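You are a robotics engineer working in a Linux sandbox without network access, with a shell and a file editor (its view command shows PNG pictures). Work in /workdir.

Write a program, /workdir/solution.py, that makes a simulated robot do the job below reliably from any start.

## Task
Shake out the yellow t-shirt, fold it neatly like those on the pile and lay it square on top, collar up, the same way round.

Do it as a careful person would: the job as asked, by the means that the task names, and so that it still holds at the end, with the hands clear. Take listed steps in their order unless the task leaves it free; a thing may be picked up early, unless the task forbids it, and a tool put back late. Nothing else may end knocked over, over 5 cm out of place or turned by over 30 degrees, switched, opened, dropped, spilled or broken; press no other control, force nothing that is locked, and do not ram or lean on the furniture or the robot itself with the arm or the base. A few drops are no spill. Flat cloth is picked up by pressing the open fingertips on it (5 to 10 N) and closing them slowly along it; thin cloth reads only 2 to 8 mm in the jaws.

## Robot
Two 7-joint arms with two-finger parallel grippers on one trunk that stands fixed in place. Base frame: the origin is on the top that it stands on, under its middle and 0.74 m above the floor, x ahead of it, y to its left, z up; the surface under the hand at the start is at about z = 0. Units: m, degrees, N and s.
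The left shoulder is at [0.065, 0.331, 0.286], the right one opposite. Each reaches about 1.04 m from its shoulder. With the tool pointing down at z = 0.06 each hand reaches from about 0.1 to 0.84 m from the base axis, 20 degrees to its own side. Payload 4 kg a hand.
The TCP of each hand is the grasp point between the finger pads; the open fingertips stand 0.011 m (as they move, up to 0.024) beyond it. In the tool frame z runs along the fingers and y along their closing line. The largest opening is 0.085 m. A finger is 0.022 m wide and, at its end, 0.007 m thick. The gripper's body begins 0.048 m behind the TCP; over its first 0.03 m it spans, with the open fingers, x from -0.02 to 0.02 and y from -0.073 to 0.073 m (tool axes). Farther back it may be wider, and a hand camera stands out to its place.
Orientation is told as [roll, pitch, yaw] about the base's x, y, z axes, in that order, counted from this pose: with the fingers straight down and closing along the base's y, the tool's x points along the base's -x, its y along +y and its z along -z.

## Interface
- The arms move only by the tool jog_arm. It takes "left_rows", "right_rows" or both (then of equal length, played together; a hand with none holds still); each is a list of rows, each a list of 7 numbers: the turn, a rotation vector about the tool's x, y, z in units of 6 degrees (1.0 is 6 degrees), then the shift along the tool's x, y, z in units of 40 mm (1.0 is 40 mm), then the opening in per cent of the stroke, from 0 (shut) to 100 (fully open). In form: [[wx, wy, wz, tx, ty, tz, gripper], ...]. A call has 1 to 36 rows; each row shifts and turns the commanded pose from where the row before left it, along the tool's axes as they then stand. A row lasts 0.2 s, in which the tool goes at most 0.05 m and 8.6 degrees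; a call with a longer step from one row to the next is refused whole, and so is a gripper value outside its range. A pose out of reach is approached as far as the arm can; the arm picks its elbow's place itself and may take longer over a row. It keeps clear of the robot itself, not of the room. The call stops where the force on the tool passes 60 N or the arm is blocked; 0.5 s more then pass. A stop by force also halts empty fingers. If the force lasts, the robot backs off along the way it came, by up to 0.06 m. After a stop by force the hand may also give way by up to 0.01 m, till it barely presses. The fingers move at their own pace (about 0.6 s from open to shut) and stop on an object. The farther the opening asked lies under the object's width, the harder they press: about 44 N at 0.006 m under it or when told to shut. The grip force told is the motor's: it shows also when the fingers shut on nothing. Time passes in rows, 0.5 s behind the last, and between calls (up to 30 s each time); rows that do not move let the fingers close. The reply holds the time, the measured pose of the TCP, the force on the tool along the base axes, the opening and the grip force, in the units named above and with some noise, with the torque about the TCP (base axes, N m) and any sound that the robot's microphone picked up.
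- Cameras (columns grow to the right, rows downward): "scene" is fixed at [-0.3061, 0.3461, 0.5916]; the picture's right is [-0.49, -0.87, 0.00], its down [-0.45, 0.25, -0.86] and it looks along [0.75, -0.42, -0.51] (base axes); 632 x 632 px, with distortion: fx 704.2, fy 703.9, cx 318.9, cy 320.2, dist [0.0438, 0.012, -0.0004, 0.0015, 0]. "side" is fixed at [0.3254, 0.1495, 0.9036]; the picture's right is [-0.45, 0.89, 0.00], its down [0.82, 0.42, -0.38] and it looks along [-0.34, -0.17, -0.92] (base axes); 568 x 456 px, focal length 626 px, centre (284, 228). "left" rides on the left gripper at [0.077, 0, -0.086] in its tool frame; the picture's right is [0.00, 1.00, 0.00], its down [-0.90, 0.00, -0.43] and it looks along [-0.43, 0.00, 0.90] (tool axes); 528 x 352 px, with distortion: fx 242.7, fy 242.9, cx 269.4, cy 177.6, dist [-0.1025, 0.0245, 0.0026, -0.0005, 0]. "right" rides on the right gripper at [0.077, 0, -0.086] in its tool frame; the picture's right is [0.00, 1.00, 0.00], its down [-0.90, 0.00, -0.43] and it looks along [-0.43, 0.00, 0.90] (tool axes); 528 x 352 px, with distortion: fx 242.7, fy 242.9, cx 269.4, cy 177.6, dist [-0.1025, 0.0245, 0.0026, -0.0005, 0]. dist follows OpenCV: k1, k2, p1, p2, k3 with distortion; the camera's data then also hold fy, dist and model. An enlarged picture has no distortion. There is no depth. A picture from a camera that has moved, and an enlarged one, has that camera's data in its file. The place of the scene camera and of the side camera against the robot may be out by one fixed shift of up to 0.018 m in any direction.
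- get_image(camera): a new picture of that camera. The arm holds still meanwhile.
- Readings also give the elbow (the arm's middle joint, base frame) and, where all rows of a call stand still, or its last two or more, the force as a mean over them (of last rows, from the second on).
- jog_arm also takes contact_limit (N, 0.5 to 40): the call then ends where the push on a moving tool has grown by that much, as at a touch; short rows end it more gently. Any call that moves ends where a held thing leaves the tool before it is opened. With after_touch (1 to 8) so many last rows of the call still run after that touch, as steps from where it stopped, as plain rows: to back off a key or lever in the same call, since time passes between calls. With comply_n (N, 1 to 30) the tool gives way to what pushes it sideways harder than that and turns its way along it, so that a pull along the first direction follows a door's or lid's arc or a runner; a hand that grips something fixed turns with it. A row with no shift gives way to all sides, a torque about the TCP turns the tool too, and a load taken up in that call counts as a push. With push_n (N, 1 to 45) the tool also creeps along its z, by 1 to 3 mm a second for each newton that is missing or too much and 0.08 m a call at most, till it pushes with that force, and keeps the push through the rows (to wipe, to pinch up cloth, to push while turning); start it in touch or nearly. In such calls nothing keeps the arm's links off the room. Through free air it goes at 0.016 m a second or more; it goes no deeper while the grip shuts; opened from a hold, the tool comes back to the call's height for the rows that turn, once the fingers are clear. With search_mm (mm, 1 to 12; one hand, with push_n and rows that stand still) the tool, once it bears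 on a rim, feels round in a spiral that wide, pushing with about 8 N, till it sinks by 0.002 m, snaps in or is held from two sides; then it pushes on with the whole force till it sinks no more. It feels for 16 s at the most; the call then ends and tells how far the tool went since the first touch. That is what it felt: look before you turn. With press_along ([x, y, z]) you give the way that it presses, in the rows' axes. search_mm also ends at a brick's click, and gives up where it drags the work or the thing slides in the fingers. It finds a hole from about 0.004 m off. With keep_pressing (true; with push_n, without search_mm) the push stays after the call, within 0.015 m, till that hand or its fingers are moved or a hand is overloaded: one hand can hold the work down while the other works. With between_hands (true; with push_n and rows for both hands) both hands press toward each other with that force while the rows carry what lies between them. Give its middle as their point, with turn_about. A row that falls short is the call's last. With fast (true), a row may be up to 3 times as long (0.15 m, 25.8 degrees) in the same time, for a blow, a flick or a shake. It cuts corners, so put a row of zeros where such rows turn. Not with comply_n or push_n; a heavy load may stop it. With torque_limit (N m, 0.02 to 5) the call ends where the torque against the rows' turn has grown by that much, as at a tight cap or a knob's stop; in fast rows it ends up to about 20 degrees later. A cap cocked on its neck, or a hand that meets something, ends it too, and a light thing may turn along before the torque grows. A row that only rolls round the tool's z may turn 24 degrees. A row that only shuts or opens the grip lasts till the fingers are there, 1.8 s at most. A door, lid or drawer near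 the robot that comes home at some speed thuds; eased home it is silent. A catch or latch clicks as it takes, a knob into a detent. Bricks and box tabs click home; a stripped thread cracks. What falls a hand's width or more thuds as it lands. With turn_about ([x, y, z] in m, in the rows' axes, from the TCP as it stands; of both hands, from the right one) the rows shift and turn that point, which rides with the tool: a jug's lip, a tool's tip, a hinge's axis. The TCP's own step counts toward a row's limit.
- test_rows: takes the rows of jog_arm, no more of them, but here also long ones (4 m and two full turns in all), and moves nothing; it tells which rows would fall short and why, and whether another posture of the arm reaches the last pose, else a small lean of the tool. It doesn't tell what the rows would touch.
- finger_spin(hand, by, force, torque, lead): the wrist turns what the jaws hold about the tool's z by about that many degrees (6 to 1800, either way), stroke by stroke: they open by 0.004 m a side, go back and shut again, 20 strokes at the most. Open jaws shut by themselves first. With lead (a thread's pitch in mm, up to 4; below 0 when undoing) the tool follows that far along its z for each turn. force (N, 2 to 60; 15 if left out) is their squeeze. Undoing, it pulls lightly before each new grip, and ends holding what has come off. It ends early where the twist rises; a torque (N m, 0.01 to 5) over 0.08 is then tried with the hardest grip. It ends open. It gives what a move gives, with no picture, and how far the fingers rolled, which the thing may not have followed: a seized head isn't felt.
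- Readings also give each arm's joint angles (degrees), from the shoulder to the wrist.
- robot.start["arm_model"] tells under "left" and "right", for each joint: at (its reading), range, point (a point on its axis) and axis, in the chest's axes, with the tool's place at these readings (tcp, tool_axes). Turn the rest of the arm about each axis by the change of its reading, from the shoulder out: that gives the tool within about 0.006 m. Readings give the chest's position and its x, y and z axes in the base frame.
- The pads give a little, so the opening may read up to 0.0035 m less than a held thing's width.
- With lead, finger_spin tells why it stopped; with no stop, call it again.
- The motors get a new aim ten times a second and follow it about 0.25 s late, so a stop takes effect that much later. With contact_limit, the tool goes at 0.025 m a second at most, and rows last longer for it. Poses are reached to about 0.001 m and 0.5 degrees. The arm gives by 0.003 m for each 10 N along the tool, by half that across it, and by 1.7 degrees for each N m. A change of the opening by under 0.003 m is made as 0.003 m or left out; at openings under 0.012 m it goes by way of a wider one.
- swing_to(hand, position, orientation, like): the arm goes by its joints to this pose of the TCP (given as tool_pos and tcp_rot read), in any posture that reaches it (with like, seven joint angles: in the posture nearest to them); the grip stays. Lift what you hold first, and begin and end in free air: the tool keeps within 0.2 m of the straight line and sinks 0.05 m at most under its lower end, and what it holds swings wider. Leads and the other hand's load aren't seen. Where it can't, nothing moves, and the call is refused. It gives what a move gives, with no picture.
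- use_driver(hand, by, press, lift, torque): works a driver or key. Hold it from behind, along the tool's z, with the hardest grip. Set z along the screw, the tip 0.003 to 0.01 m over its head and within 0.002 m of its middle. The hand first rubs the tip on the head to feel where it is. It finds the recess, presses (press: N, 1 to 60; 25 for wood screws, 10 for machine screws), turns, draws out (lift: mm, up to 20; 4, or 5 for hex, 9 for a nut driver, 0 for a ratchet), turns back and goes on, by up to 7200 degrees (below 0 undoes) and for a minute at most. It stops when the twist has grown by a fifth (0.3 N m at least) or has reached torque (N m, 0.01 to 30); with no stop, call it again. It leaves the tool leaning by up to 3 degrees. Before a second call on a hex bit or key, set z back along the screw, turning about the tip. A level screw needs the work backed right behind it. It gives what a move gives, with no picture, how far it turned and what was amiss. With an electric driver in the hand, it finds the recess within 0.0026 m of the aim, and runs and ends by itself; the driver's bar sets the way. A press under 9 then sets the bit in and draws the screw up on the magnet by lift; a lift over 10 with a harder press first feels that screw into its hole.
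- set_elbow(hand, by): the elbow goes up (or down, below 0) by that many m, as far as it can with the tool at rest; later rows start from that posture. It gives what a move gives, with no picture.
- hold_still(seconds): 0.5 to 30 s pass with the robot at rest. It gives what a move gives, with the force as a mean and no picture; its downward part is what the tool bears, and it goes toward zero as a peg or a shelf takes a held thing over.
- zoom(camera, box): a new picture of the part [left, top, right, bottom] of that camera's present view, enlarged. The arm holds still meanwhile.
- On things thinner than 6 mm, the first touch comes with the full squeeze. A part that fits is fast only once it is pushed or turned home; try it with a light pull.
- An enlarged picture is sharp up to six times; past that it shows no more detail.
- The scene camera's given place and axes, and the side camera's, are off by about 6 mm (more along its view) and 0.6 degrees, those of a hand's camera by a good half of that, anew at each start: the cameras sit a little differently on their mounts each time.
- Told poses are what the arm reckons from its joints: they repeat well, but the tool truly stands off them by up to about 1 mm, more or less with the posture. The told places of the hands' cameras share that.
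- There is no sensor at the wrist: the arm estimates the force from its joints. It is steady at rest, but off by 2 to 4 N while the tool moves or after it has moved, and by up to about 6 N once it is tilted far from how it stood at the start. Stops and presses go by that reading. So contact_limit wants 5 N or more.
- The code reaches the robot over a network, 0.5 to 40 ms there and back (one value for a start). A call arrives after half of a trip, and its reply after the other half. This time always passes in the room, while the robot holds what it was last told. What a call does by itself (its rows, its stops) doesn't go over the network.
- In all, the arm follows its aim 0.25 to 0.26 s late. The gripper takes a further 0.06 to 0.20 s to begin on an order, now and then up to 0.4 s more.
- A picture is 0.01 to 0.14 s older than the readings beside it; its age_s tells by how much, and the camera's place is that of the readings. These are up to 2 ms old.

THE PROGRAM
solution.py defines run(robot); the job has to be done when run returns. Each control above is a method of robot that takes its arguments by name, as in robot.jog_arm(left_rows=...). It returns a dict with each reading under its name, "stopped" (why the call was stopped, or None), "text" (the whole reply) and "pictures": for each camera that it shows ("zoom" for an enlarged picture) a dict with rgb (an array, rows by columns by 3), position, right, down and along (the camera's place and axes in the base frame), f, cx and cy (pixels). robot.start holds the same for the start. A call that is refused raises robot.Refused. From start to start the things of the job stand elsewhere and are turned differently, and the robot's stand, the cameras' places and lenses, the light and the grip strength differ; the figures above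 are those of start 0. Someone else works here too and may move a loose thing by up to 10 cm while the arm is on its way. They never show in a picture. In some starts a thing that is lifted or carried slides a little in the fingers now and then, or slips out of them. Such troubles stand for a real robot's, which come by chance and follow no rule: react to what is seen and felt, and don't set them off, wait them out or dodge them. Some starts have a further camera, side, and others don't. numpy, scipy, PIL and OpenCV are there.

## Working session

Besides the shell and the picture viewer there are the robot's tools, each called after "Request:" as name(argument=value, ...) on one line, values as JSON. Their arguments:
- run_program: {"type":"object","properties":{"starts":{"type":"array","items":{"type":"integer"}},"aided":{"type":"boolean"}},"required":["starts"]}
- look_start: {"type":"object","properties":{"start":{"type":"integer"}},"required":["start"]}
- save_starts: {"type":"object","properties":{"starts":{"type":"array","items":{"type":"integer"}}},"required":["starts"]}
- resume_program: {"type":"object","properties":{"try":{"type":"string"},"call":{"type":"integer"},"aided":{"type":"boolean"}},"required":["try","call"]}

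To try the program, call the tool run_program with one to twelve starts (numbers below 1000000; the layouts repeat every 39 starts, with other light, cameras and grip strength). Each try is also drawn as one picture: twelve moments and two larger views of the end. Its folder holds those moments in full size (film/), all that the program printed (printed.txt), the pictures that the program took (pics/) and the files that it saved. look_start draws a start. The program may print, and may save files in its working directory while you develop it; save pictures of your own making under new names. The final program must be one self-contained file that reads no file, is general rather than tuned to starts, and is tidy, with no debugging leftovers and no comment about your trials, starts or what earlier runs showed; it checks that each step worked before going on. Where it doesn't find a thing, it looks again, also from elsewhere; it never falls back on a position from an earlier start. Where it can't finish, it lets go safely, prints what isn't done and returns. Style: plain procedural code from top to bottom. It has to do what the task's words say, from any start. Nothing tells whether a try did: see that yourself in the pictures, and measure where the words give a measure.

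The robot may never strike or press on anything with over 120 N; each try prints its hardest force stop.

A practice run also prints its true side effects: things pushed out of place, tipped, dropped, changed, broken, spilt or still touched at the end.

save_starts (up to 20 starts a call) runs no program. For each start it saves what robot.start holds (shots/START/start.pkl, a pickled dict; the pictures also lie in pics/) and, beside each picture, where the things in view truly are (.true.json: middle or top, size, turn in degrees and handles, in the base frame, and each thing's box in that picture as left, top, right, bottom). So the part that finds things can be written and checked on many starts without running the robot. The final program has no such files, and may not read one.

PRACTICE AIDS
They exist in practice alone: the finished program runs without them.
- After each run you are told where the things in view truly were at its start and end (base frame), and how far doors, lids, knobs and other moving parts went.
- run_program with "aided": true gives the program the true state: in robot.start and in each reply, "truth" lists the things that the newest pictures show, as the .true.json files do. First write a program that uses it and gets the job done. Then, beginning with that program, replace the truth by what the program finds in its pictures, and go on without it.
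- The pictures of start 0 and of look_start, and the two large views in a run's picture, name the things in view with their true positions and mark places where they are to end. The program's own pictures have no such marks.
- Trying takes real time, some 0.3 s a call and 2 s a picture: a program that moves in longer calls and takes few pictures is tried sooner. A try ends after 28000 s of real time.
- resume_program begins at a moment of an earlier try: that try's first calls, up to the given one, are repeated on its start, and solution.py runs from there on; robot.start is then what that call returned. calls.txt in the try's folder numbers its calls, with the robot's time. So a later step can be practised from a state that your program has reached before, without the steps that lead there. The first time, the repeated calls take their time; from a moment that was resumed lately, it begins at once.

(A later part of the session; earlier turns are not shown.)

View /workdir/v/a.png

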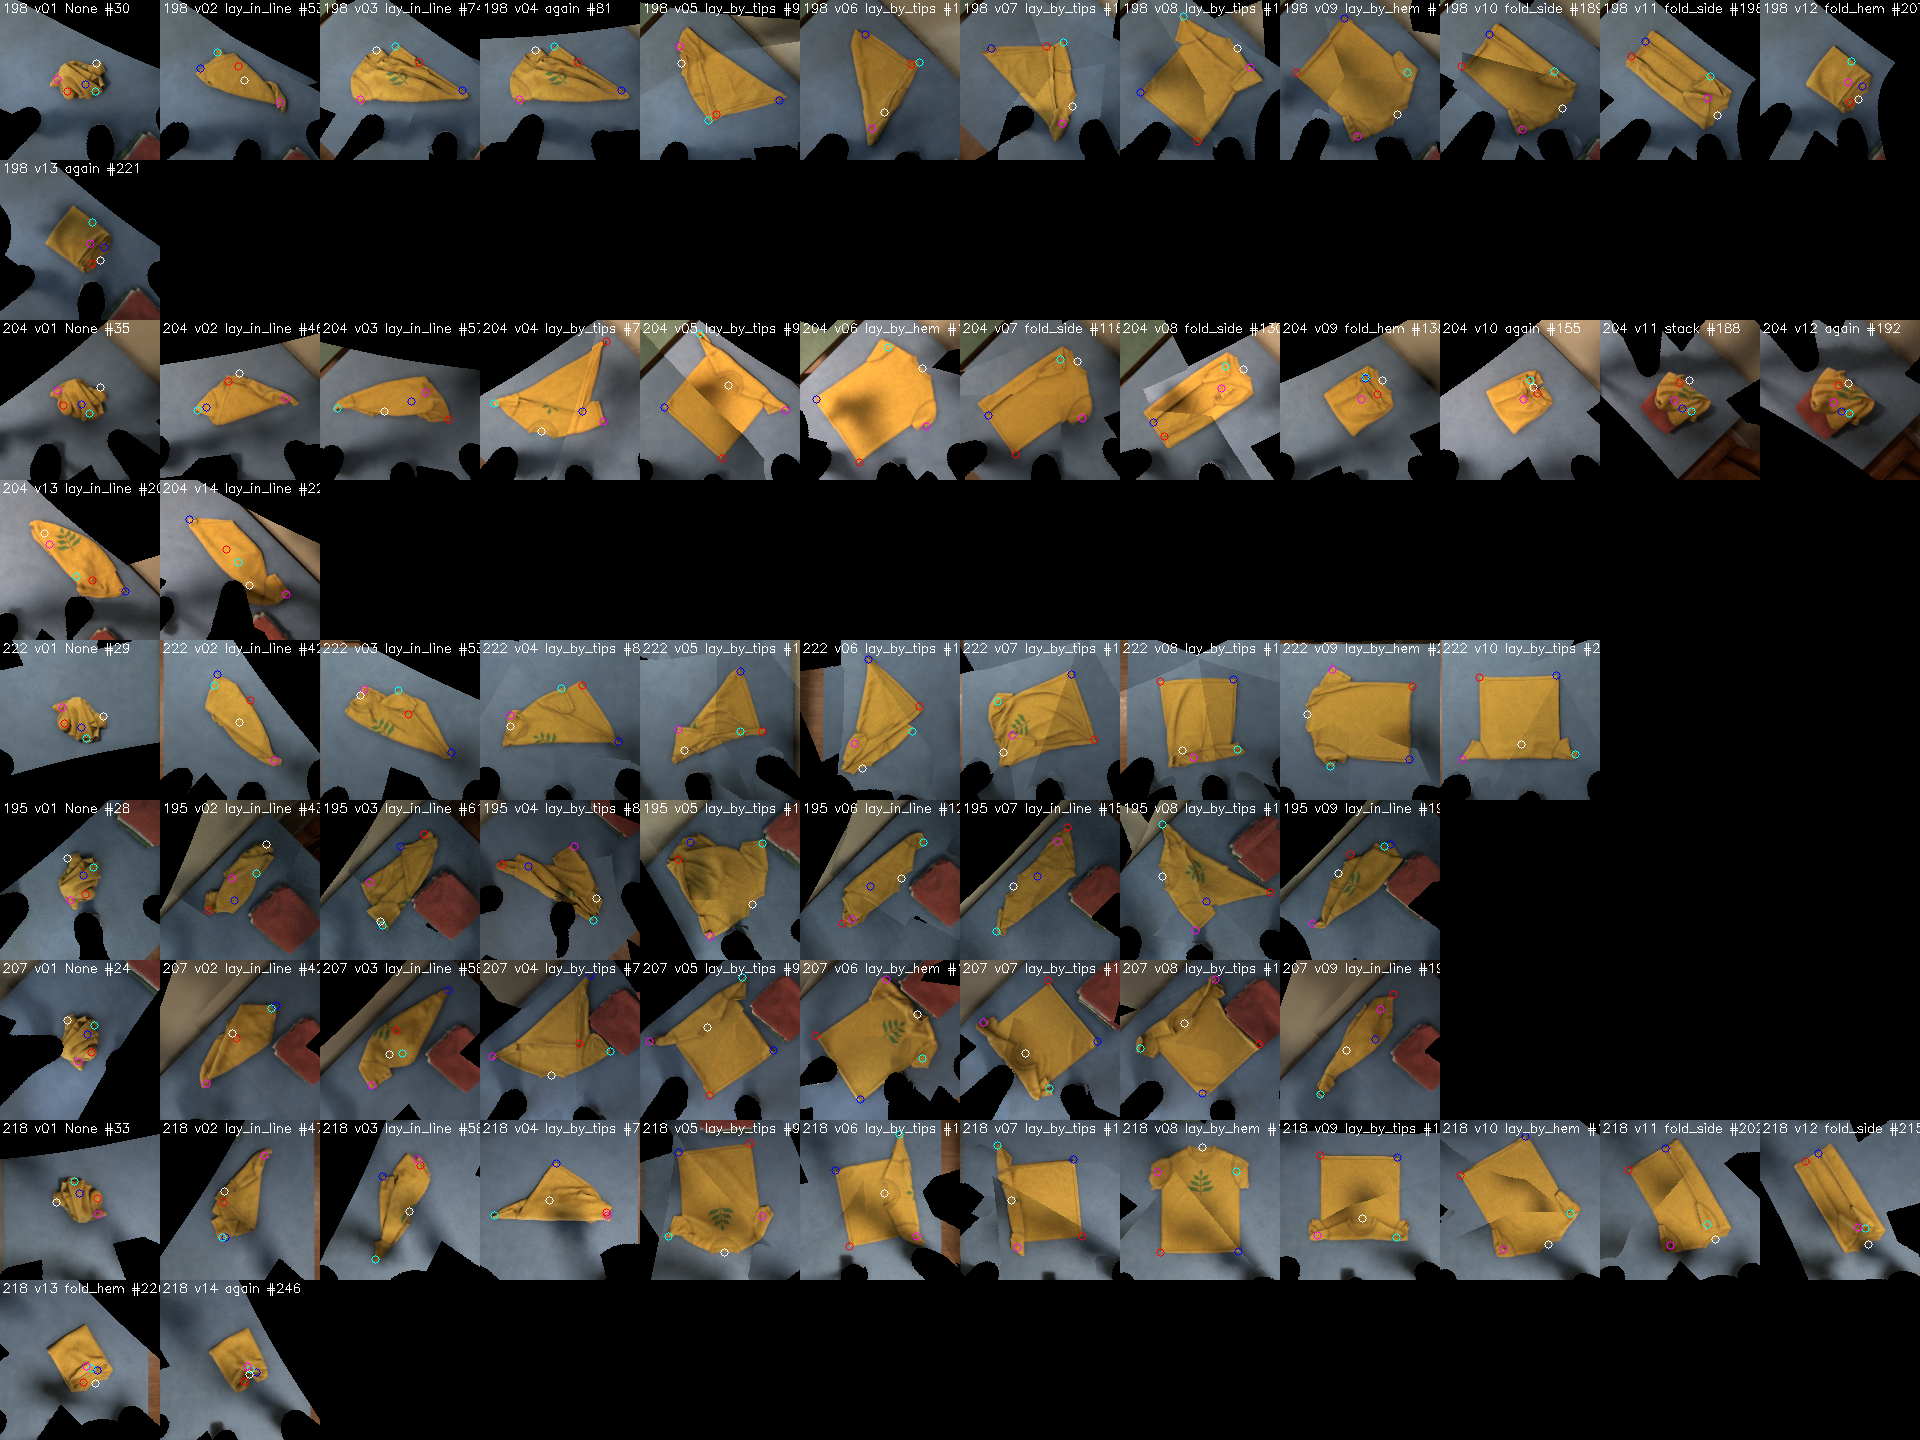

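View /workdir/v/b.png

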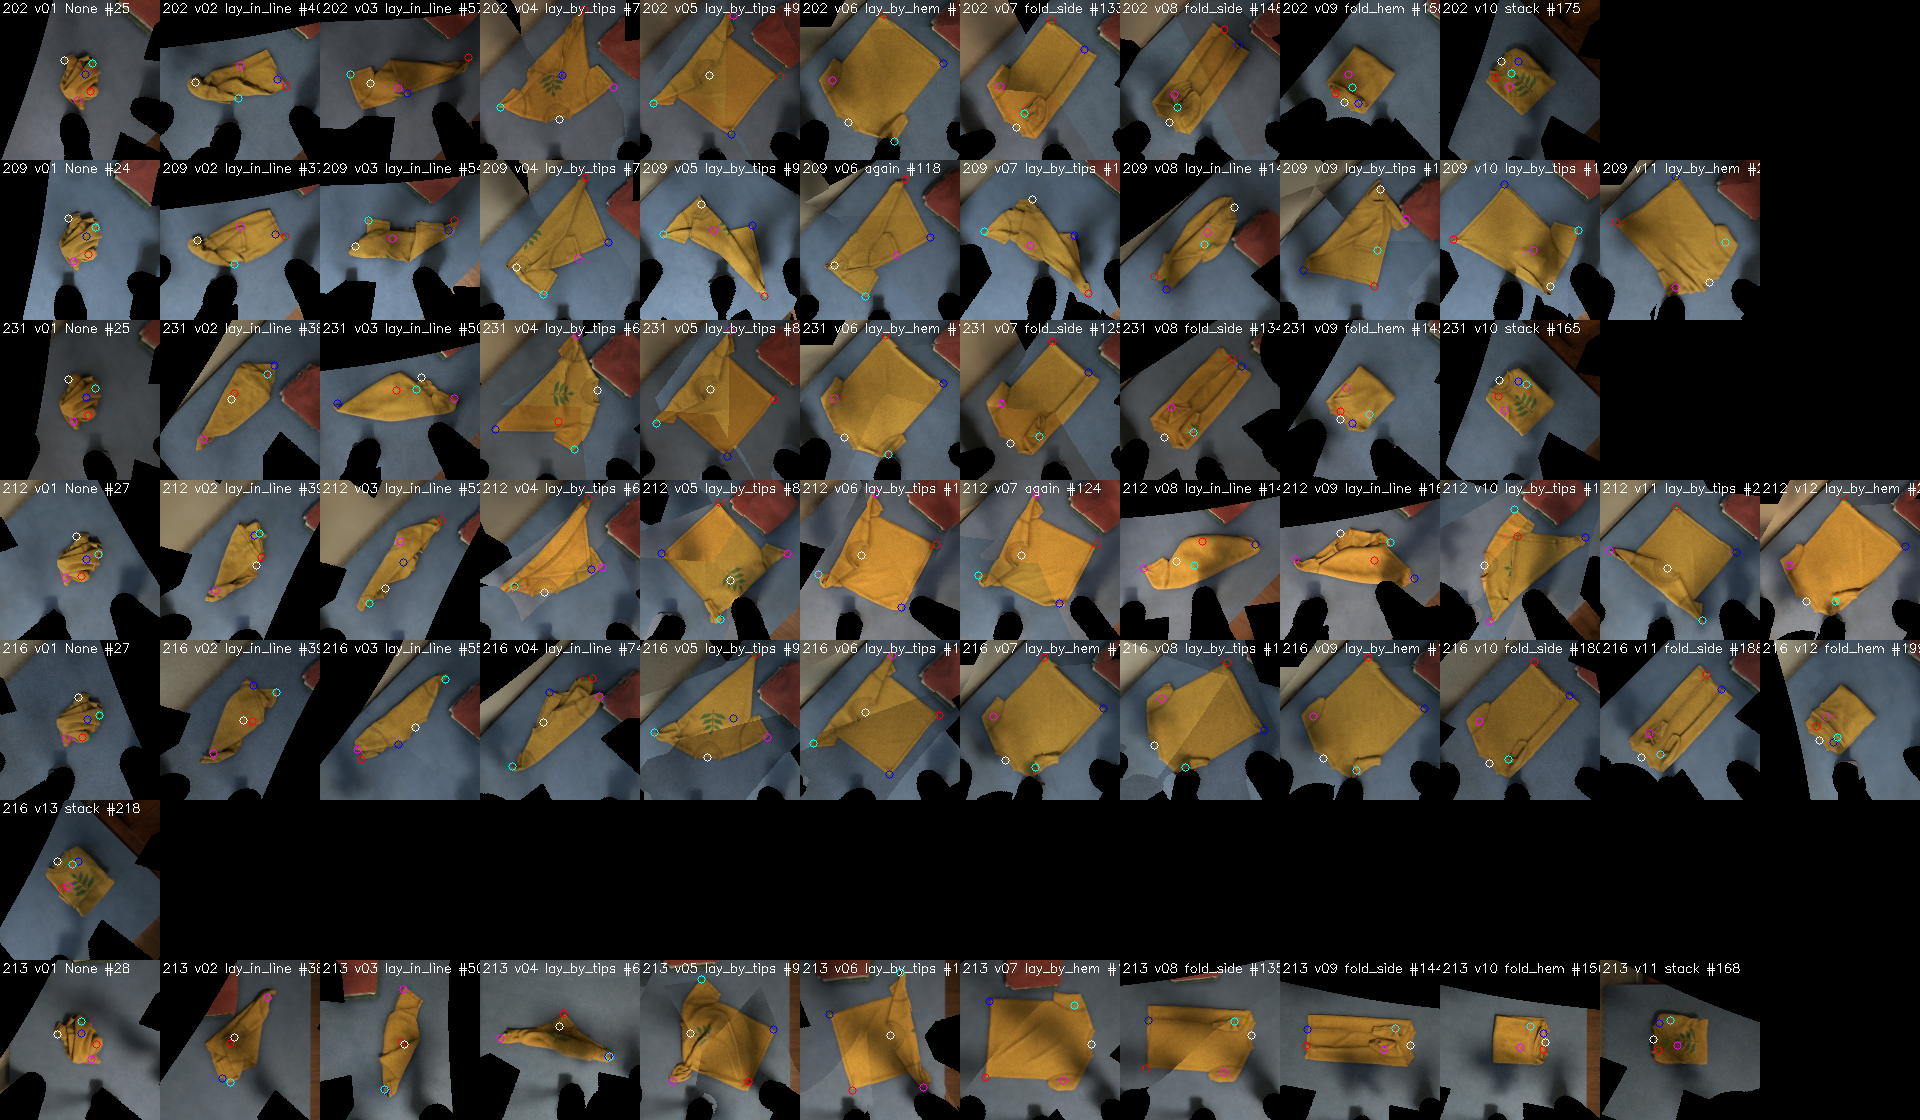

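View /workdir/v/c.png

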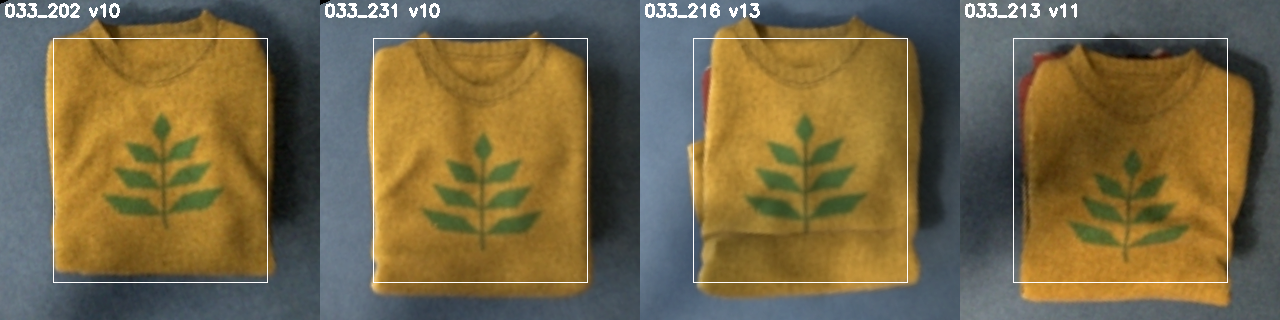

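```bash
cd /workdir; for s in 198 204 218; do echo == $s; awk '/DONE fold_hem/{f=1} f' runs/033_start$s/log.txt | grep -vE "swing|mark|fit|^ +File|^    |Traceback" | cut -c1-250 | head -42; done
```

```text
== 198
  583 4935 #204 DONE fold_hem
  588 4943 #207 VIEW 12 fold_hem 1 area 0.050 ([[0.134, -0.001], [0.204, -0.053], [0.317, -0.003], [0.223, 0.009]], [0.147, -0.037, 0.002], 0.29, 0.046)
  603 4973 #214 pile {'frame': array([ -0.123,  -0.19 , -45.   ]), 'size': array([0.231, 0.208]), 'height': np.float64(0.05670029243153526)} {'centre': [-0.123, -0.189, 0.052], 'yaw': -135.0}
  603 4973 #214 sides [ 0.213 -0.104  0.449  0.106] size [0.235 0.21 ]
  603 4977 #214 NO ROOM carry_plan
  603 4977 #214 sides [-0.449 -0.106 -0.213  0.104] size [0.235 0.21 ]
  603 4978 #214 plan carry_plan [0.01 0.   0.   0.   0.   0.   0.01 0.01 0.01 0.01 0.01 0.01 0.01 0.01 0.01 0.01 0.01 0.01 0.01 0.01 0.01 0.01 0.01 0.   0.01 0.   0.   0.   0.  ]
  603 4978 #214 plan stack [0.01 0.   0.   0.   0.   0.   0.01 0.01 0.01 0.01 0.01 0.01 0.01 0.01 0.01 0.01 0.01 0.   0.01 0.01 0.01 0.01 0.01 0.   0.01 0.   0.   0.   0.  ]
  603 4998 #215 STOPPED jog_arm stopped in row 18 (right hand): the arm was blocked (upper arm on something outside); the commanded pose is now the measured one [([0.2634, 0.325, 0.2631], [0.7, 2.4, -0.8]), ([0.1965, -0.1791, 0.3335], [0.2, 0.0, -1.7
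  613 4998 #215 PRINT trying again: the arm was stopped: stopped in row 18 (right hand): the arm was blocked (upper arm on something outside); the commanded pose is now the measured one
  613 4998 #215 let go l[  0.263   0.325   0.252 178.599] F[0.7, 2.4, -0.8] w85.2/0 e0.07 r[   0.196   -0.18     0.323 -227.323] F[0.2, 0.0, -1.7] w85.2/0 e0.11
  625 5022 #221 VIEW 13 again 1 area 0.049 ([[0.134, -0.001], [0.204, -0.053], [0.317, -0.003], [0.223, 0.009]], [0.147, -0.037, 0.002], 0.29, 0.046)
  659 5084 #234 pile {'frame': array([ -0.121,  -0.185, -45.   ]), 'size': array([0.232, 0.214]), 'height': np.float64(0.05670029243153526)} {'centre': [-0.123, -0.189, 0.052], 'yaw': -135.0}
  659 5084 #234 sides [ 0.214 -0.103  0.451  0.104] size [0.237 0.207]
  659 5087 #234 NO ROOM carry_plan
  659 5087 #234 sides [-0.451 -0.104 -0.214  0.103] size [0.237 0.207]
  659 5088 #234 plan carry_plan [0.01 0.   0.   0.   0.   0.   0.   0.01 0.01 0.01 0.01 0.01 0.01 0.01 0.01 0.01 0.01 0.01 0.01 0.01 0.01 0.   0.   0.   0.   0.   0.   0.   0.  ]
  659 5089 #234 plan stack [0.01 0.   0.   0.   0.   0.   0.01 0.01 0.01 0.01 0.01 0.01 0.01 0.01 0.01 0.01 0.01 0.01 0.01 0.01 0.01 0.   0.   0.   0.   0.   0.   0.   0.  ]
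  670 5164 #237 closed r[   0.213    0.02     0.006 -217.229] F[1.3, 0.1, 14.9] w10.5/22 e0.01
  670 5164 #237 pinched r[   0.213    0.02     0.006 -217.229] F[1.3, 0.1, 14.9] w10.5/22 e0.01
  688 5464 #244 release r[-0.087 -0.221  0.083 45.285] F[-1.0, -0.1, 1.7] w7.2/22 e0.01
  691 5505 #245 plan stroke [0.   0.   0.   0.   0.   0.01 0.01]
  698 5568 #247 plan stroke [0. 0. 0. 0. 0. 0. 0.]
SystemError: too long

  701 5581 #248 TRUTH {'name': 'yellow t-shirt', 'centre': [-0.116, -0.185, 0.078], 'corners': [[-0.256, -0.181, 0.076], [-0.114, -0.338, 0.067], [0.036, -0.173, 0.09], [-0.144, -0.05, 0.079]], 'top_z': 0.126, 'own_corners': [[0.001, -0.221, 0.087], 
  701 5581 #248 END
== 204
  421 3818 #136 DONE fold_hem
  425 3825 #138 VIEW 9 fold_hem 1 area 0.057 ([[0.412, -0.117], [0.484, -0.064], [0.485, -0.061], [0.388, -0.045]], [0.473, -0.141, 0.002], 0.33, 0.038)
  435 3843 #141 pile {'frame': array([ -0.156,  -0.436, -45.   ]), 'size': array([0.235, 0.212]), 'height': np.float64(0.056800731075720375)} {'centre': [-0.158, -0.436, 0.052], 'yaw': -135.0}
  435 3843 #141 sides [ 0.212 -0.114  0.463  0.113] size [0.251 0.226]
  435 3847 #141 NO ROOM carry_plan
  435 3847 #141 sides [-0.463 -0.113 -0.212  0.114] size [0.251 0.226]
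  435 3850 #141 NO ROOM carry_plan
  435 3850 #141 sides [-0.463 -0.113 -0.212  0.114] size [0.251 0.226]
  435 3851 #141 plan carry_plan [0.01 0.   0.   0.   0.   0.   0.   0.   0.   0.   0.   0.   0.   0.   0.   0.   0.   0.   0.   0.   0.   0.   0.   0.   0.   0.   0.   0.   0.  ]
  435 3851 #141 plan stack [0.01 0.   0.   0.   0.   0.   0.   0.   0.   0.   0.   0.   0.   0.   0.   0.   0.   0.   0.   0.   0.   0.   0.   0.   0.   0.   0.   0.   0.  ]
  461 3938 #148 closed r[   0.419   -0.082    0.003 -144.756] F[-1.3, 2.2, 9.6] w6.0/13 e0.03
  461 3938 #148 pinched r[   0.419   -0.082    0.003 -144.756] F[-1.3, 2.2, 9.6] w6.0/13 e0.03
  464 3989 #150 release r[   0.418   -0.085    0.015 -144.565] F[0.2, -0.5, -0.4] w4.8/21 e0.03
  467 4028 #151 PRINT trying again: not all layers are in the fingers
  467 4028 #151 let go l[  0.06   0.13   0.42 160.  ] F[-0.2, -1.1, -0.1] w84.8/0 e0.02 r[   0.424   -0.092    0.114 -144.574] F[0.1, -0.2, 0.1] w42.8/0 e0.03
  473 4036 #155 VIEW 10 again 1 area 0.050 ([[0.412, -0.111], [0.47, -0.078], [0.471, -0.076], [0.384, -0.045]], [0.438, -0.092, 0.007], 0.28, 0.05)
  488 4059 #160 pile {'frame': array([ -0.154,  -0.436, -45.   ]), 'size': array([0.233, 0.212]), 'height': np.float64(0.056800731075720375)} {'centre': [-0.158, -0.436, 0.052], 'yaw': -135.0}
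  488 4059 #160 sides [ 0.211 -0.106  0.447  0.104] size [0.237 0.21 ]
  488 4063 #160 NO ROOM carry_plan
  488 4063 #160 sides [-0.447 -0.104 -0.211  0.106] size [0.237 0.21 ]
  488 4066 #160 NO ROOM carry_plan
  488 4066 #160 sides [-0.447 -0.104 -0.211  0.106] size [0.237 0.21 ]
  488 4067 #160 plan carry_plan [0.01 0.   0.   0.   0.   0.   0.   0.   0.   0.   0.   0.   0.   0.   0.   0.   0.   0.   0.   0.   0.   0.   0.   0.   0.   0.   0.   0.   0.  ]
  488 4068 #160 plan stack [0.01 0.   0.   0.   0.   0.   0.   0.   0.   0.   0.   0.   0.   0.   0.   0.   0.   0.   0.   0.   0.   0.   0.   0.   0.   0.   0.   0.   0.  ]
  519 4136 #169 closed r[   0.407   -0.069    0.003 -147.991] F[-0.9, 1.2, 8.0] w22.0/6 e0.02
  519 4136 #169 pinched r[   0.407   -0.069    0.003 -147.991] F[-0.9, 1.2, 8.0] w22.0/6 e0.02
  543 4593 #176 release r[  -0.123   -0.468    0.081 -315.199] F[-1.1, 1.3, 1.4] w7.2/9 e0.00
  546 4634 #177 plan stroke [0.   0.   0.   0.   0.   0.   0.01]
  553 4688 #180 plan stroke [0. 0. 0. 0. 0. 0. 0.]
  561 4749 #183 plan stroke [0. 0. 0. 0. 0. 0. 0.]
  570 4780 #186 DONE stack
  573 4786 #188 VIEW 11 stack 1 area 0.037 ([[-0.073, -0.48], [-0.186, -0.493], [-0.198, -0.531], [-0.148, -0.458]], [-0.06, -0.524, 0.052], 0.22, 0.151)
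  573 4786 #188 sides [-0.052 -0.139  0.114  0.086] size [0.167 0.224]
  573 4786 #188 print [-0.121 -0.507]
  573 4786 #188 PRINT not done: the collar does not show in the middle on top
  573 4786 #188 let go l[  0.06    0.13    0.429 160.   ] F[-0.4, -1.1, -1.7] w50.8/0 e0.00 r[  -0.18    -0.43     0.459 -407.5  ] F[-0.1, -0.2, -0.1] w85.2/0 e0.02
  578 4796 #192 VIEW 12 again 1 area 0.050 ([[-0.073, -0.48], [-0.186, -0.493], [-0.198, -0.531], [-0.148, -0.458]], [-0.06, -0.524, 0.052], 0.22, 0.151)
  578 4796 #192 print [-0.106 -0.522]
  578 4797 #192 plan take_tip [0.   0.01]
  584 4841 #194 closed r[  -0.017   -0.438    0.067 -344.952] F[-0.7, 1.0, 5.0] w7.2/3 e0.01
  584 4841 #194 pinched r[  -0.017   -0.438    0.067 -344.952] F[-0.7, 1.0, 5.0] w7.2/3 e0.01
  584 4843 #194 plan lay_in_line [0.   0.   0.   0.   0.01 0.   0.   0.  ]
== 218
  636 6189 #222 DONE fold_hem
  644 6204 #226 VIEW 13 fold_hem 1 area 0.051 ([[0.261, -0.095], [0.311, -0.158], [0.324, -0.134], [0.332, -0.11]], [0.255, -0.153, 0.002], 0.3, 0.045)
  655 6224 #232 pile {'frame': array([ 0.917,  0.045, 90.   ]), 'size': array([0.236, 0.202]), 'height': np.float64(0.06181521891362352)} {'centre': [0.92, 0.047, 0.052], 'yaw': 0.0}
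  655 6224 #232 sides [ 0.21  -0.105  0.458  0.1  ] size [0.248 0.205]
  655 6227 #232 NO ROOM carry_plan
  655 6227 #232 sides [-0.458 -0.1   -0.21   0.105] size [0.248 0.205]
  655 6228 #232 plan carry_plan [0.01 0.   0.   0.   0.   0.   0.   0.   0.   0.   0.   0.   0.   0.   0.   0.   0.   0.   0.   0.   0.   0.   0.   0.   0.   0.   0.   0.   0.  ]
  655 6229 #232 plan stack [0.02 0.   0.   0.   0.   0.   0.   0.   0.   0.   0.   0.   0.   0.   0.   0.   0.   0.   0.   0.   0.   0.   0.   0.   0.   0.   0.   0.   0.  ]
  670 6272 #236 closed r[   0.312   -0.113    0.008 -237.406] F[-9.1, -3.6, 14.1] w18.0/4 e0.10
  670 6272 #236 pinched r[   0.312   -0.113    0.008 -237.406] F[-9.1, -3.6, 14.1] w18.0/4 e0.10
  672 6303 #238 release r[   0.315   -0.11     0.016 -237.207] F[-2.1, 0.5, 0.1] w4.7/19 e0.10
  675 6322 #240 PRINT trying again: not all layers are in the fingers
  675 6322 #240 let go l[  0.466   0.221   0.331 164.8  ] F[1.1, -0.4, 0.7] w85.3/0 e0.00 r[   0.307   -0.116    0.116 -237.207] F[-2.5, 0.3, -0.2] w42.8/0 e0.07
  685 6342 #246 VIEW 14 again 1 area 0.043 ([[0.28, -0.09], [0.318, -0.146], [0.33, -0.12], [0.345, -0.104]], [0.308, -0.116, 0.005], 0.27, 0.046)
  693 6359 #252 pile {'frame': array([ 0.919,  0.046, 91.975]), 'size': array([0.24 , 0.204]), 'height': np.float64(0.06181521891362352)} {'centre': [0.92, 0.047, 0.052], 'yaw': 0.0}
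  693 6359 #252 sides [ 0.213 -0.094  0.443  0.098] size [0.23  0.192]
  693 6363 #252 NO ROOM carry_plan
  693 6363 #252 sides [-0.443 -0.098 -0.213  0.094] size [0.23  0.192]
  693 6364 #252 plan carry_plan [0.01 0.   0.   0.   0.   0.   0.   0.   0.   0.   0.   0.   0.   0.   0.   0.   0.   0.   0.   0.   0.   0.   0.   0.   0.   0.   0.   0.   0.  ]
  693 6364 #252 plan stack [0.02 0.   0.   0.   0.   0.   0.   0.   0.   0.   0.   0.   0.   0.   0.   0.   0.   0.   0.   0.   0.   0.   0.   0.   0.   0.   0.   0.   0.  ]
SystemError: too long

  702 6375 #253 TRUTH {'name': 'yellow t-shirt', 'centre': [0.373, -0.076, 0.013], 'corners': [[0.519, -0.112, 0.013], [0.415, 0.057, 0.025], [0.224, -0.064, 0.005], [0.294, -0.202, 0.004]], 'top_z': 0.046, 'own_corners': [[0.28, -0.09, 0.022], [0.31
  702 6375 #253 END
```

View /workdir/runs/033_start198/film.png

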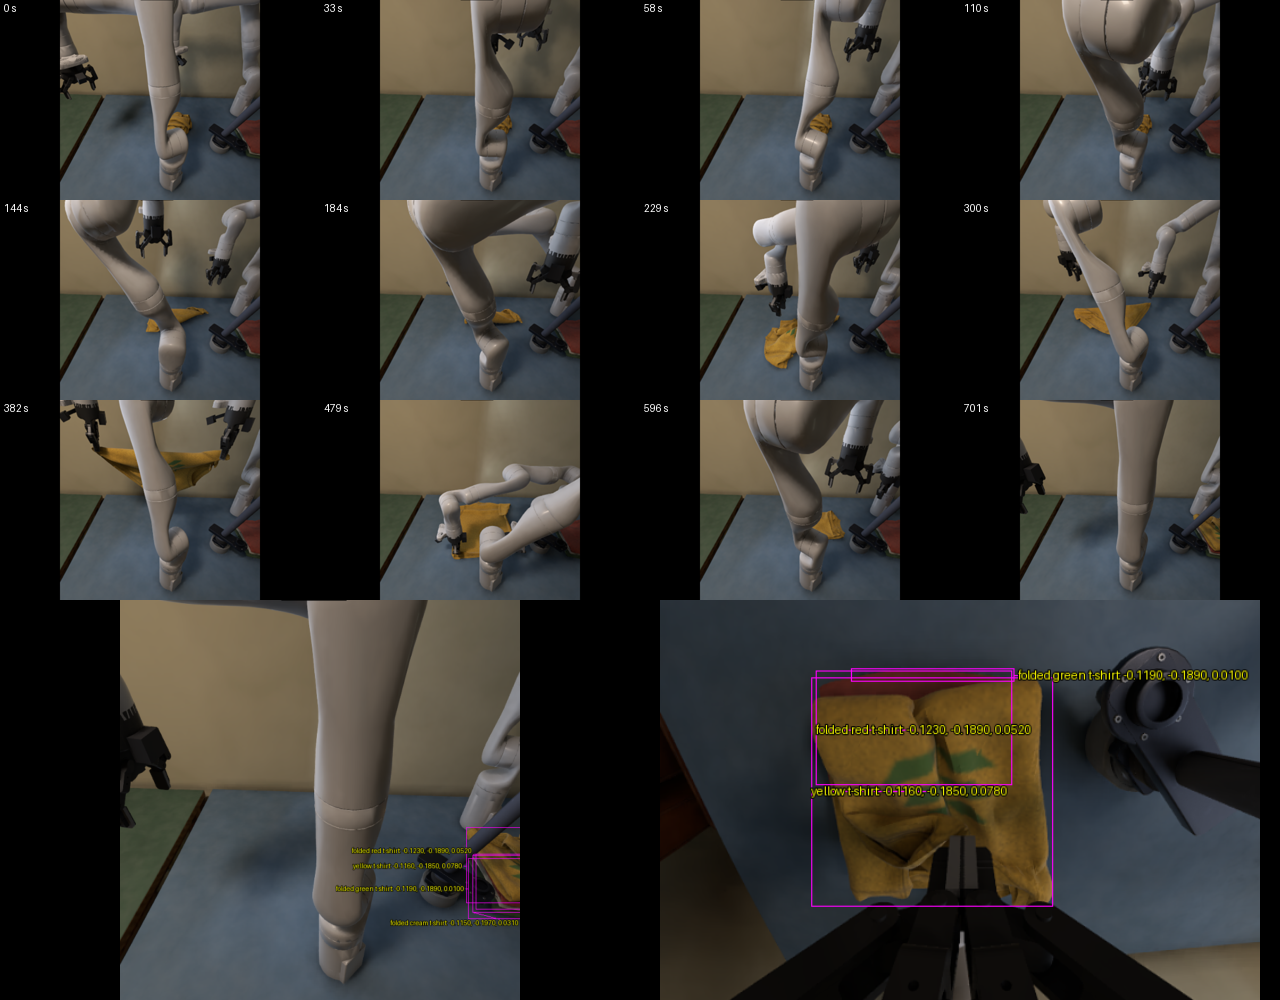

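```bash
cd /workdir; for d in runs/033_start209 runs/033_start222 runs/032_start156 runs/032_start167 runs/032_start158; do echo $d $(grep -E "DONE|END" $d/log.txt | awk '{printf "%d/%d(%.1f) ", $1,$2,($2-r)/($1-t+0.01); t=$1; r=$2}'); done; echo; awk '$1>=540 && $1<=600' runs/033_start222/log.txt | cut -c1-200; echo; awk '$1>=278 && $1<=350' runs/033_start209/log.txt | cut -c1-330
```

```text
runs/033_start209 116/975(8.4) 167/1717(14.5) 226/2667(16.1) 278/3439(14.8) 409/4852(10.8) 443/5130(8.2) 513/5655(7.5) 574/5996(5.6) 619/6225(5.1) 681/6480(4.1) 702/6588(5.1)
runs/033_start222 131/817(6.2) 165/1361(16.0) 220/1936(10.5) 293/2566(8.6) 367/3186(8.4) 424/3684(8.7) 497/4410(9.9) 552/4740(6.0) 647/5212(5.0) 700/5426(4.0)
runs/032_start156 134/683(5.1) 190/947(4.7) 228/1325(9.9) 284/1883(10.0) 343/2295(7.0) 397/2626(6.1) 445/2895(5.6) 505/3400(8.4) 569/3769(5.8) 654/4133(4.3) 700/4209(1.7)
runs/032_start167 114/651(5.7) 163/1016(7.4) 215/1400(7.4) 270/1649(4.5) 339/2117(6.8) 394/2433(5.7) 435/2659(5.5) 501/3041(5.8) 547/3339(6.5) 594/3585(5.2) 656/3942(5.8) 703/4168(4.8)
runs/032_start158 111/645(5.8) 152/939(7.2) 203/1273(6.5) 257/1732(8.5) 299/2049(7.5) 354/2444(7.2) 402/2661(4.5) 430/2740(2.8) 458/2852(4.0) 487/2986(4.6) 522/3280(8.4) 529/3293(1.9)

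  549 4718 #181 release l[  0.568  -0.232   0.011 178.372] F[0.9, 0.5, -0.2] w3.5/23 e0.01 r[   0.25    -0.226    0.013 -181.194] F[0.3, 1.8, 1.6] w3.2/21 e0.00
  552 4740 #182 DONE lay_by_hem
  564 4768 #194 PRINT trying again: the yellow shirt was not found
  564 4768 #194 let go l[  0.364  -0.066   0.46  127.3  ] F[1.3, -0.1, 0.5] w85.3/0 e0.02 r[   0.466   -0.221    0.25  -186.199] F[-0.4, 0.2, 0.5] w42.0/0 e0.00
  577 4790 #202 swing left
  583 4800 #205 swing left
  588 4808 #207 swing left
  598 4826 #211 VIEW 9 lay_by_hem 5 area 0.162 ([[0.575, -0.261], [0.246, -0.248], [0.215, 0.109], [0.651, 0.099]], [0.451, 0.213, 0.002], 0.9, 0.032)
  598 4826 #211 print None
  598 4827 #211 fit [[0, -1], [1, 1]] [ 0.414 -0.254 87.695] 0.019
  598 4827 #211 reach [0.209 0.227]
  598 4827 #211 print None
  598 4827 #211 hem (array([ 0.241, -0.251,  0.577, -0.261]), '0.336')
  598 4834 #211 plan lay_by_tips [0.01 0.01 0.01 0.01 0.01 0.01 0.01 0.01 0.01 0.01 0.01]

  278 3439 #86 DONE lay_by_tips
  288 3460 #90 swing right
  288 3461 #91 VIEW 5 lay_by_tips 2 area 0.073 ([[-0.048, -0.186], [0.27, -0.13], [0.232, 0.269], [0.248, 0.042]], [0.365, 0.1, 0.006], 0.43, 0.031)
  288 3461 #91 print None
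  288 3468 #91 plan lay_by_tips [0.02 0.01 0.   0.   0.01 0.01 0.01 0.   0.   0.   0.01]
  300 3488 #93 swing left
  302 3491 #94 swing right
  306 3498 #96 swing right
  315 3766 #97 closed l[ 0.38   0.105  0.003 -0.   ] F[-1.7, -3.3, 8.9] w8.8/3 e0.01 r[  -0.011   -0.166    0.005 -208.058] F[0.9, -0.6, 15.9] w5.2/17 e0.03
  315 3766 #97 pinched l[ 0.38   0.105  0.003 -0.   ] F[-1.7, -3.3, 8.9] w8.8/3 e0.01 r[  -0.011   -0.166    0.005 -208.058] F[0.9, -0.6, 15.9] w5.2/17 e0.03
  321 3932 #99 swing left
  321 3934 #99 REFUSED swing_to it found no way there; nothing moved
  321 3934 #99 swing right
  323 3982 #100 stretched 0.487 l[  0.113   0.077   0.48  105.   ] F[0.8, -2.5, -2.1] w3.6/22 e0.00 r[   0.495   -0.244    0.477 -103.411] F[-1.8, 0.6, -0.4] w4.0/28 e0.15
  324 4008 #101 REFUSED swing_to it found no way there; nothing moved
  324 4008 #101 swing right
  330 4114 #104 swing left
  337 4186 #105 swing right
  339 4229 #106 release l[  0.239   0.219   0.012 104.889] F[0.6, -1.9, -0.1] w3.6/22 e0.00 r[   0.612   -0.093    0.012 -103.3  ] F[-0.6, -2.1, -0.4] w4.0/28 e0.19
  339 4260 #107 TEXT jog_arm right hand out of reach, approached as far as the arm can: row 5 (row 5: joint 1 at its end (1 is at the shoulder); short by 0.008 m and 0.0 degrees) | left joints allow a turn about the tool's z of: [210.0, -310.0] | right joints allow a turn about the tool's z of: [190.0, -160.0] l[0.2635, 0.2445, 
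  343 4288 #108 swing left
  343 4290 #108 REFUSED swing_to it found no way there; nothing moved
  343 4290 #108 swing right
  343 4290 #108 PRINT trying again: the right hand did not get to its place
  343 4290 #108 let go l[  0.261   0.246   0.113 104.88 ] F[-0.7, 0.0, -2.5] w42.8/0 e0.00 r[   0.629   -0.076    0.011 -103.7  ] F[-1.0, -1.3, -0.5] w43.2/0 e0.25
  345 4340 #110 TEXT jog_arm right hand out of reach, approached as far as the arm can: row 5 (row 5: joint 1 at its end (1 is at the shoulder); short by 0.02 m and 0.0 degrees) | right joints allow a turn about the tool's z of: [190.0, -160.0] l[0.2631, 0.2441, 0.2008] q[25.9, 1.4, 1.9, 127.6, 1.2, 57.3, 50.4] r[0.6305, -0.0779
```

```bash
cd /workdir; awk '$1>=318 && $1<=420' runs/033_start212/log.txt | cut -c1-260; echo; sed -n 1,200p runs/033_start212/calls.txt | awk 'NR>=104 && NR<=140' | cut -c1-170
```

```text
  320 3931 #100 swing left
  320 3931 #100 DONE lay_by_tips
  332 3958 #107 VIEW 6 lay_by_tips 3 area 0.137 ([[0.351, -0.388], [0.069, -0.23], [0.214, 0.141], [0.579, -0.115]], [0.303, -0.054, 0.006], 0.76, 0.027)
  332 3958 #107 print None
  332 3958 #107 hem (array([ 0.054, -0.228,  0.352, -0.382]), '0.335')
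  332 3962 #107 NO ROOM lay_by_hem
  332 3963 #107 plan lay_by_hem [0.03 0.01 0.   0.01 0.01 0.01 0.01 0.01 0.01 0.05 0.07]
  344 3981 #109 swing right
  347 4029 #111 closed l[  0.346  -0.339   0.003 122.978] F[-0.4, 0.2, 4.1] w0.0/20 e0.01 r[  0.094  -0.208   0.005 -87.32 ] F[-0.5, -0.8, 8.2] w3.6/25 e0.01
  352 4059 #113 swing left
  352 4059 #113 PRINT trying again: the fingers did not get hold of the cloth
  352 4059 #113 let go l[  0.33   -0.348   0.122 122.367] F[0.5, -0.8, 0.0] w42.8/0 e0.01 r[  0.083  -0.209   0.123 -87.568] F[-0.4, 1.5, 0.4] w43.2/0 e0.02
  366 4081 #119 swing right
  372 4094 #124 VIEW 7 again 4 area 0.133 ([[0.351, -0.388], [0.089, -0.224], [0.213, 0.141], [0.577, -0.118]], [0.303, -0.054, 0.006], 0.76, 0.027)
  372 4094 #124 print None
  372 4094 #124 hem (array([ 0.078, -0.243,  0.342, -0.385]), '0.300')
  372 4098 #124 NO ROOM lay_by_hem
  372 4100 #124 plan lay_by_hem [0.06 0.01 0.   0.   0.01 0.01 0.   0.   0.   0.   0.  ]
  387 4120 #127 swing left
  392 4131 #128 REFUSED swing_to it found no way there; nothing moved
  392 4131 #128 swing right
  396 4155 #130 closed l[ 0.336 -0.342  0.006 31.761] F[1.5, -2.1, 4.9] w2.0/9 e0.04 r[   0.115   -0.225    0.008 -268.453] F[-3.8, -0.5, 15.9] w4.4/25 e0.13
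  396 4155 #130 pinched l[ 0.336 -0.342  0.006 31.761] F[1.5, -2.1, 4.9] w2.0/9 e0.04 r[   0.115   -0.225    0.008 -268.453] F[-3.8, -0.5, 15.9] w4.4/25 e0.13
  400 4213 #131 REFUSED swing_to it found no way there; nothing moved
  400 4213 #131 swing right
  402 4239 #132 NOT HELD l[  0.393   0.089   0.542 108.528] F[-0.6, -1.6, 0.2] w0.0/0 e0.00 r[   0.189   -0.141    0.542 -191.162] F[0.7, 0.2, 0.4] w4.0/24 e0.19
  402 4239 #132 PRINT trying again: the cloth is not in the fingers
  402 4239 #132 let go l[  0.393   0.089   0.542 108.528] F[-0.6, -1.6, 0.2] w0.0/0 e0.00 r[   0.189   -0.141    0.542 -191.162] F[0.7, 0.2, 0.4] w4.0/24 e0.19
  404 4263 #133 plan lay_in_line [0. 0. 0. 0. 0. 0. 0. 0.]
  407 4294 #134 REFUSED swing_to it found no way there; nothing moved
  407 4294 #134 swing right
  412 4356 #136 swing left
  412 4357 #136 REFUSED swing_to it found no way there; nothing moved
  412 4357 #136 swing right
  417 4410 #138 swing left
  417 4411 #138 REFUSED swing_to it found no way there; nothing moved
  417 4411 #138 swing right

104 329.3 s jog_arm
105 329.3 s get_image
106 332.3 s jog_arm
107 332.3 s get_image
108 342.2 s jog_arm
109 343.8 s swing_to
110 343.8 s get_image
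111 347.1 s jog_arm
112 349.8 s jog_arm
113 352.3 s swing_to
114 354.2 s jog_arm
115 356.2 s jog_arm
116 361.1 s jog_arm
117 361.2 s get_image
118 364.0 s jog_arm
119 366.3 s swing_to
120 366.3 s get_image
121 368.8 s jog_arm
122 368.8 s get_image
123 372.0 s jog_arm
124 372.0 s get_image
125 381.9 s jog_arm
126 385.2 s jog_arm
127 387.2 s swing_to
128 392.4 s jog_arm
129 392.4 s get_image
130 395.6 s jog_arm
131 400.1 s jog_arm
132 402.2 s jog_arm
133 403.7 s jog_arm
134 406.7 s jog_arm
135 409.9 s jog_arm
136 412.1 s swing_to
137 414.7 s jog_arm
138 416.6 s swing_to
139 419.6 s jog_arm
140 422.9 s jog_arm
```

```bash
cd /workdir; for s in 213 216 202 231; do echo == $s; awk '/DONE fold_hem/{f=1} f' runs/033_start$s/log.txt | grep -E "VIEW|pile|sides|closed|release|TRUTH|fit" | cut -c1-290; done; grep -h "set_elbow" runs/*/log.txt | wc -l; grep -l "set_elbow" runs/*/log.txt | tail -5; ls runs/033_start222/pics | awk -F_ '$1>=183 && $1<=211' | tr '\n' ' '
```

```text
== 213
  446 4673 #156 VIEW 10 fold_hem 1 area 0.050 ([[0.348, -0.205], [0.421, -0.206], [0.454, -0.147], [0.359, -0.102]], [0.38, -0.214, 0.002], 0.28, 0.034)
  446 4673 #156 fit [[0.0, -0.101], [1.0, 0.101]] [  0.354   0.122 -81.17 ] 0.132
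  446 4673 #156 fit [[0.215, -0.101], [1.0, 0.101]] [  0.407   0.23  -92.39 ] 0.022
  448 4679 #158 pile {'frame': array([ 0.726,  0.042, 90.   ]), 'size': array([0.234, 0.21 ]), 'height': np.float64(0.05581636464083949)} {'centre': [0.72, 0.047, 0.052], 'yaw': 0.0}
  448 4679 #158 sides [ 0.213 -0.106  0.45   0.104] size [0.236 0.21 ]
  457 4747 #161 closed l[  0.478  -0.037   0.008 177.414] F[-1.7, 4.9, 14.1] w8.0/41 e0.03 r[ 0.318 -0.025  0.007 -2.305] F[1.9, 3.3, 12.4] w7.6/40 e0.01
  468 4964 #165 release l[  0.809  -0.042   0.082 179.892] F[-2.6, 1.4, 2.1] w7.6/39 e0.02 r[ 0.643 -0.04   0.082 -0.053] F[2.8, -0.8, 0.6] w7.2/37 e0.00
  474 5023 #168 VIEW 11 stack 1 area 0.052 ([[0.686, 0.13], [0.806, 0.123], [0.82, 0.076], [0.708, 0.044]], [0.736, 0.153, 0.064], 0.29, 0.098)
  474 5023 #168 sides [-0.131 -0.119  0.107  0.101] size [0.238 0.22 ]
  474 5023 #168 PRINT The yellow shirt lies folded on the pile.
  474 5023 #168 TRUTH {'name': 'yellow t-shirt', 'centre': [0.734, 0.022, 0.074], 'corners': [[0.849, 0.132, 0.064], [0.642, 0.149, 0.069], [0.624, -0.077, 0.087], [0.82, -0.085, 0.091]], 'top_z': 0.098, 'own_corners': [[0.686, 0.13, 0.069], [0.806, 0.123, 0.069], [0.82, 0.076, 0.076], [0.
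== 216
  584 5491 #199 VIEW 12 fold_hem 2 area 0.054 ([[0.21, 0.132], [0.137, 0.057], [0.158, 0.036], [0.253, 0.086]], [0.144, 0.119, 0.002], 0.31, 0.043)
  584 5491 #199 fit [[0.0, -0.099], [1.0, 0.099]] [  0.375  -0.106 133.429] 0.143
  584 5491 #199 fit [[0.215, -0.099], [1.0, 0.099]] [  0.484  -0.204 136.789] 0.011
  593 5505 #203 pile {'frame': array([ 0.547, -0.405, 45.   ]), 'size': array([0.229, 0.206]), 'height': np.float64(0.05956097164619429)} {'centre': [0.542, -0.405, 0.052], 'yaw': -45.0}
  593 5505 #203 sides [ 0.211 -0.106  0.465  0.107] size [0.254 0.213]
  608 5562 #209 closed l[ 0.351  0.03   0.008 46.68 ] F[2.1, -3.5, 13.3] w8.5/29 e0.04 r[   0.241   -0.083    0.006 -133.539] F[1.2, -6.8, 16.4] w8.0/28 e0.06
  624 5790 #215 release l[  0.422  -0.412   0.086 135.24 ] F[1.0, -1.2, 0.4] w7.3/26 e0.00 r[  0.541  -0.527   0.084 -45.019] F[-2.3, -1.6, -0.3] w6.7/26 e0.02
  630 5834 #218 VIEW 13 stack 1 area 0.053 ([[0.513, -0.332], [0.633, -0.406], [0.62, -0.38], [0.521, -0.362]], [0.635, -0.311, 0.045], 0.31, 0.117)
  630 5834 #218 sides [-0.129 -0.11   0.124  0.096] size [0.253 0.206]
  630 5834 #218 PRINT The yellow shirt lies folded on the pile.
  630 5834 #218 TRUTH {'name': 'yellow t-shirt', 'centre': [0.536, -0.42, 0.077], 'corners': [[0.535, -0.563, 0.087], [0.706, -0.4, 0.051], [0.576, -0.252, 0.059], [0.392, -0.42, 0.099]], 'top_z': 0.117, 'own_corners': [[0.513, -0.332, 0.067], [0.633, -0.406, 0.071], [0.62, -0.38, 0.075], 
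== 202
  428 4040 #158 VIEW 9 fold_hem 1 area 0.053 ([[0.17, 0.217], [0.121, 0.111], [0.195, 0.139], [0.252, 0.155]], [0.127, 0.174, 0.005], 0.3, 0.04)
  428 4040 #158 fit [[0.0, -0.101], [1.0, 0.101]] [  0.395   0.02  148.847] 0.147
  428 4040 #158 fit [[0.215, -0.101], [1.0, 0.101]] [  0.497  -0.089 144.167] 0.019
  434 4047 #161 pile {'frame': array([ 0.55, -0.33, 45.  ]), 'size': array([0.232, 0.209]), 'height': np.float64(0.05640014621621304)} {'centre': [0.542, -0.335, 0.052], 'yaw': -45.0}
  434 4047 #161 sides [ 0.214 -0.111  0.453  0.109] size [0.239 0.22 ]
  446 4108 #166 closed l[ 0.334  0.128  0.007 54.068] F[2.4, -2.5, 14.5] w8.9/25 e0.04 r[   0.242    0.003    0.007 -126.137] F[4.2, -3.1, 17.2] w8.4/24 e0.06
  460 4446 #171 release l[  0.432  -0.331   0.084 135.047] F[1.8, -0.9, -1.4] w7.6/22 e0.01 r[  0.55   -0.449   0.082 -45.046] F[-3.6, -0.1, 0.5] w7.6/22 e0.00
  469 4509 #175 VIEW 10 stack 1 area 0.053 ([[0.565, -0.216], [0.638, -0.322], [0.583, -0.291], [0.524, -0.28]], [0.634, -0.243, 0.051], 0.31, 0.095)
  469 4509 #175 sides [-0.119 -0.107  0.125  0.108] size [0.243 0.215]
  469 4510 #175 PRINT The yellow shirt lies folded on the pile.
  469 4510 #175 TRUTH {'name': 'yellow t-shirt', 'centre': [0.545, -0.344, 0.074], 'corners': [[0.54, -0.496, 0.08], [0.704, -0.32, 0.052], [0.551, -0.183, 0.075], [0.397, -0.342, 0.082]], 'top_z': 0.095, 'own_corners': [[0.565, -0.216, 0.073], [0.638, -0.322, 0.076], [0.583, -0.291, 0.074
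== 231
  409 4080 #145 VIEW 9 fold_hem 1 area 0.052 ([[0.177, 0.194], [0.123, 0.139], [0.161, 0.066], [0.277, 0.168]], [0.141, 0.195, 0.002], 0.29, 0.038)
  409 4080 #145 fit [[0.0, -0.1], [1.0, 0.1]] [  0.379  -0.004 140.704] 0.149
  409 4080 #145 fit [[0.215, -0.1], [1.0, 0.1]] [  0.472  -0.12  137.104] 0.019
  415 4090 #148 pile {'frame': array([ 0.542, -0.337, 45.   ]), 'size': array([0.229, 0.208]), 'height': np.float64(0.0564000365540811)} {'centre': [0.542, -0.335, 0.052], 'yaw': -45.0}
  415 4090 #148 sides [ 0.213 -0.105  0.455  0.107] size [0.242 0.212]
  434 4167 #155 closed l[ 0.337  0.114  0.008 47.106] F[0.9, -3.1, 16.3] w8.0/33 e0.03 r[   0.228    0.001    0.008 -132.942] F[3.6, -2.2, 14.4] w10.8/37 e0.06
  450 4559 #161 release l[  0.423  -0.339   0.081 135.128] F[0.2, 1.3, 3.2] w7.6/31 e0.02 r[  0.54   -0.456   0.082 -45.219] F[-0.2, -0.2, -1.1] w8.8/29 e0.01
  459 4631 #165 VIEW 10 stack 1 area 0.052 ([[0.555, -0.244], [0.622, -0.334], [0.609, -0.369], [0.494, -0.272]], [0.627, -0.249, 0.062], 0.31, 0.095)
  459 4631 #165 sides [-0.128 -0.108  0.117  0.104] size [0.245 0.212]
  459 4631 #165 PRINT The yellow shirt lies folded on the pile.
  459 4631 #165 TRUTH {'name': 'yellow t-shirt', 'centre': [0.529, -0.347, 0.074], 'corners': [[0.528, -0.499, 0.069], [0.686, -0.336, 0.074], [0.55, -0.181, 0.066], [0.38, -0.342, 0.079]], 'top_z': 0.095, 'own_corners': [[0.555, -0.244, 0.07], [0.622, -0.334, 0.078], [0.609, -0.369, 0.076
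156
runs/013_start24/log.txt
runs/013_start30/log.txt
runs/013_start4/log.txt
runs/013_start5/log.txt
runs/013_start8/log.txt
198_left.json 198_left.png 207_right.json 207_right.png 211_left.json 211_left.png 
```

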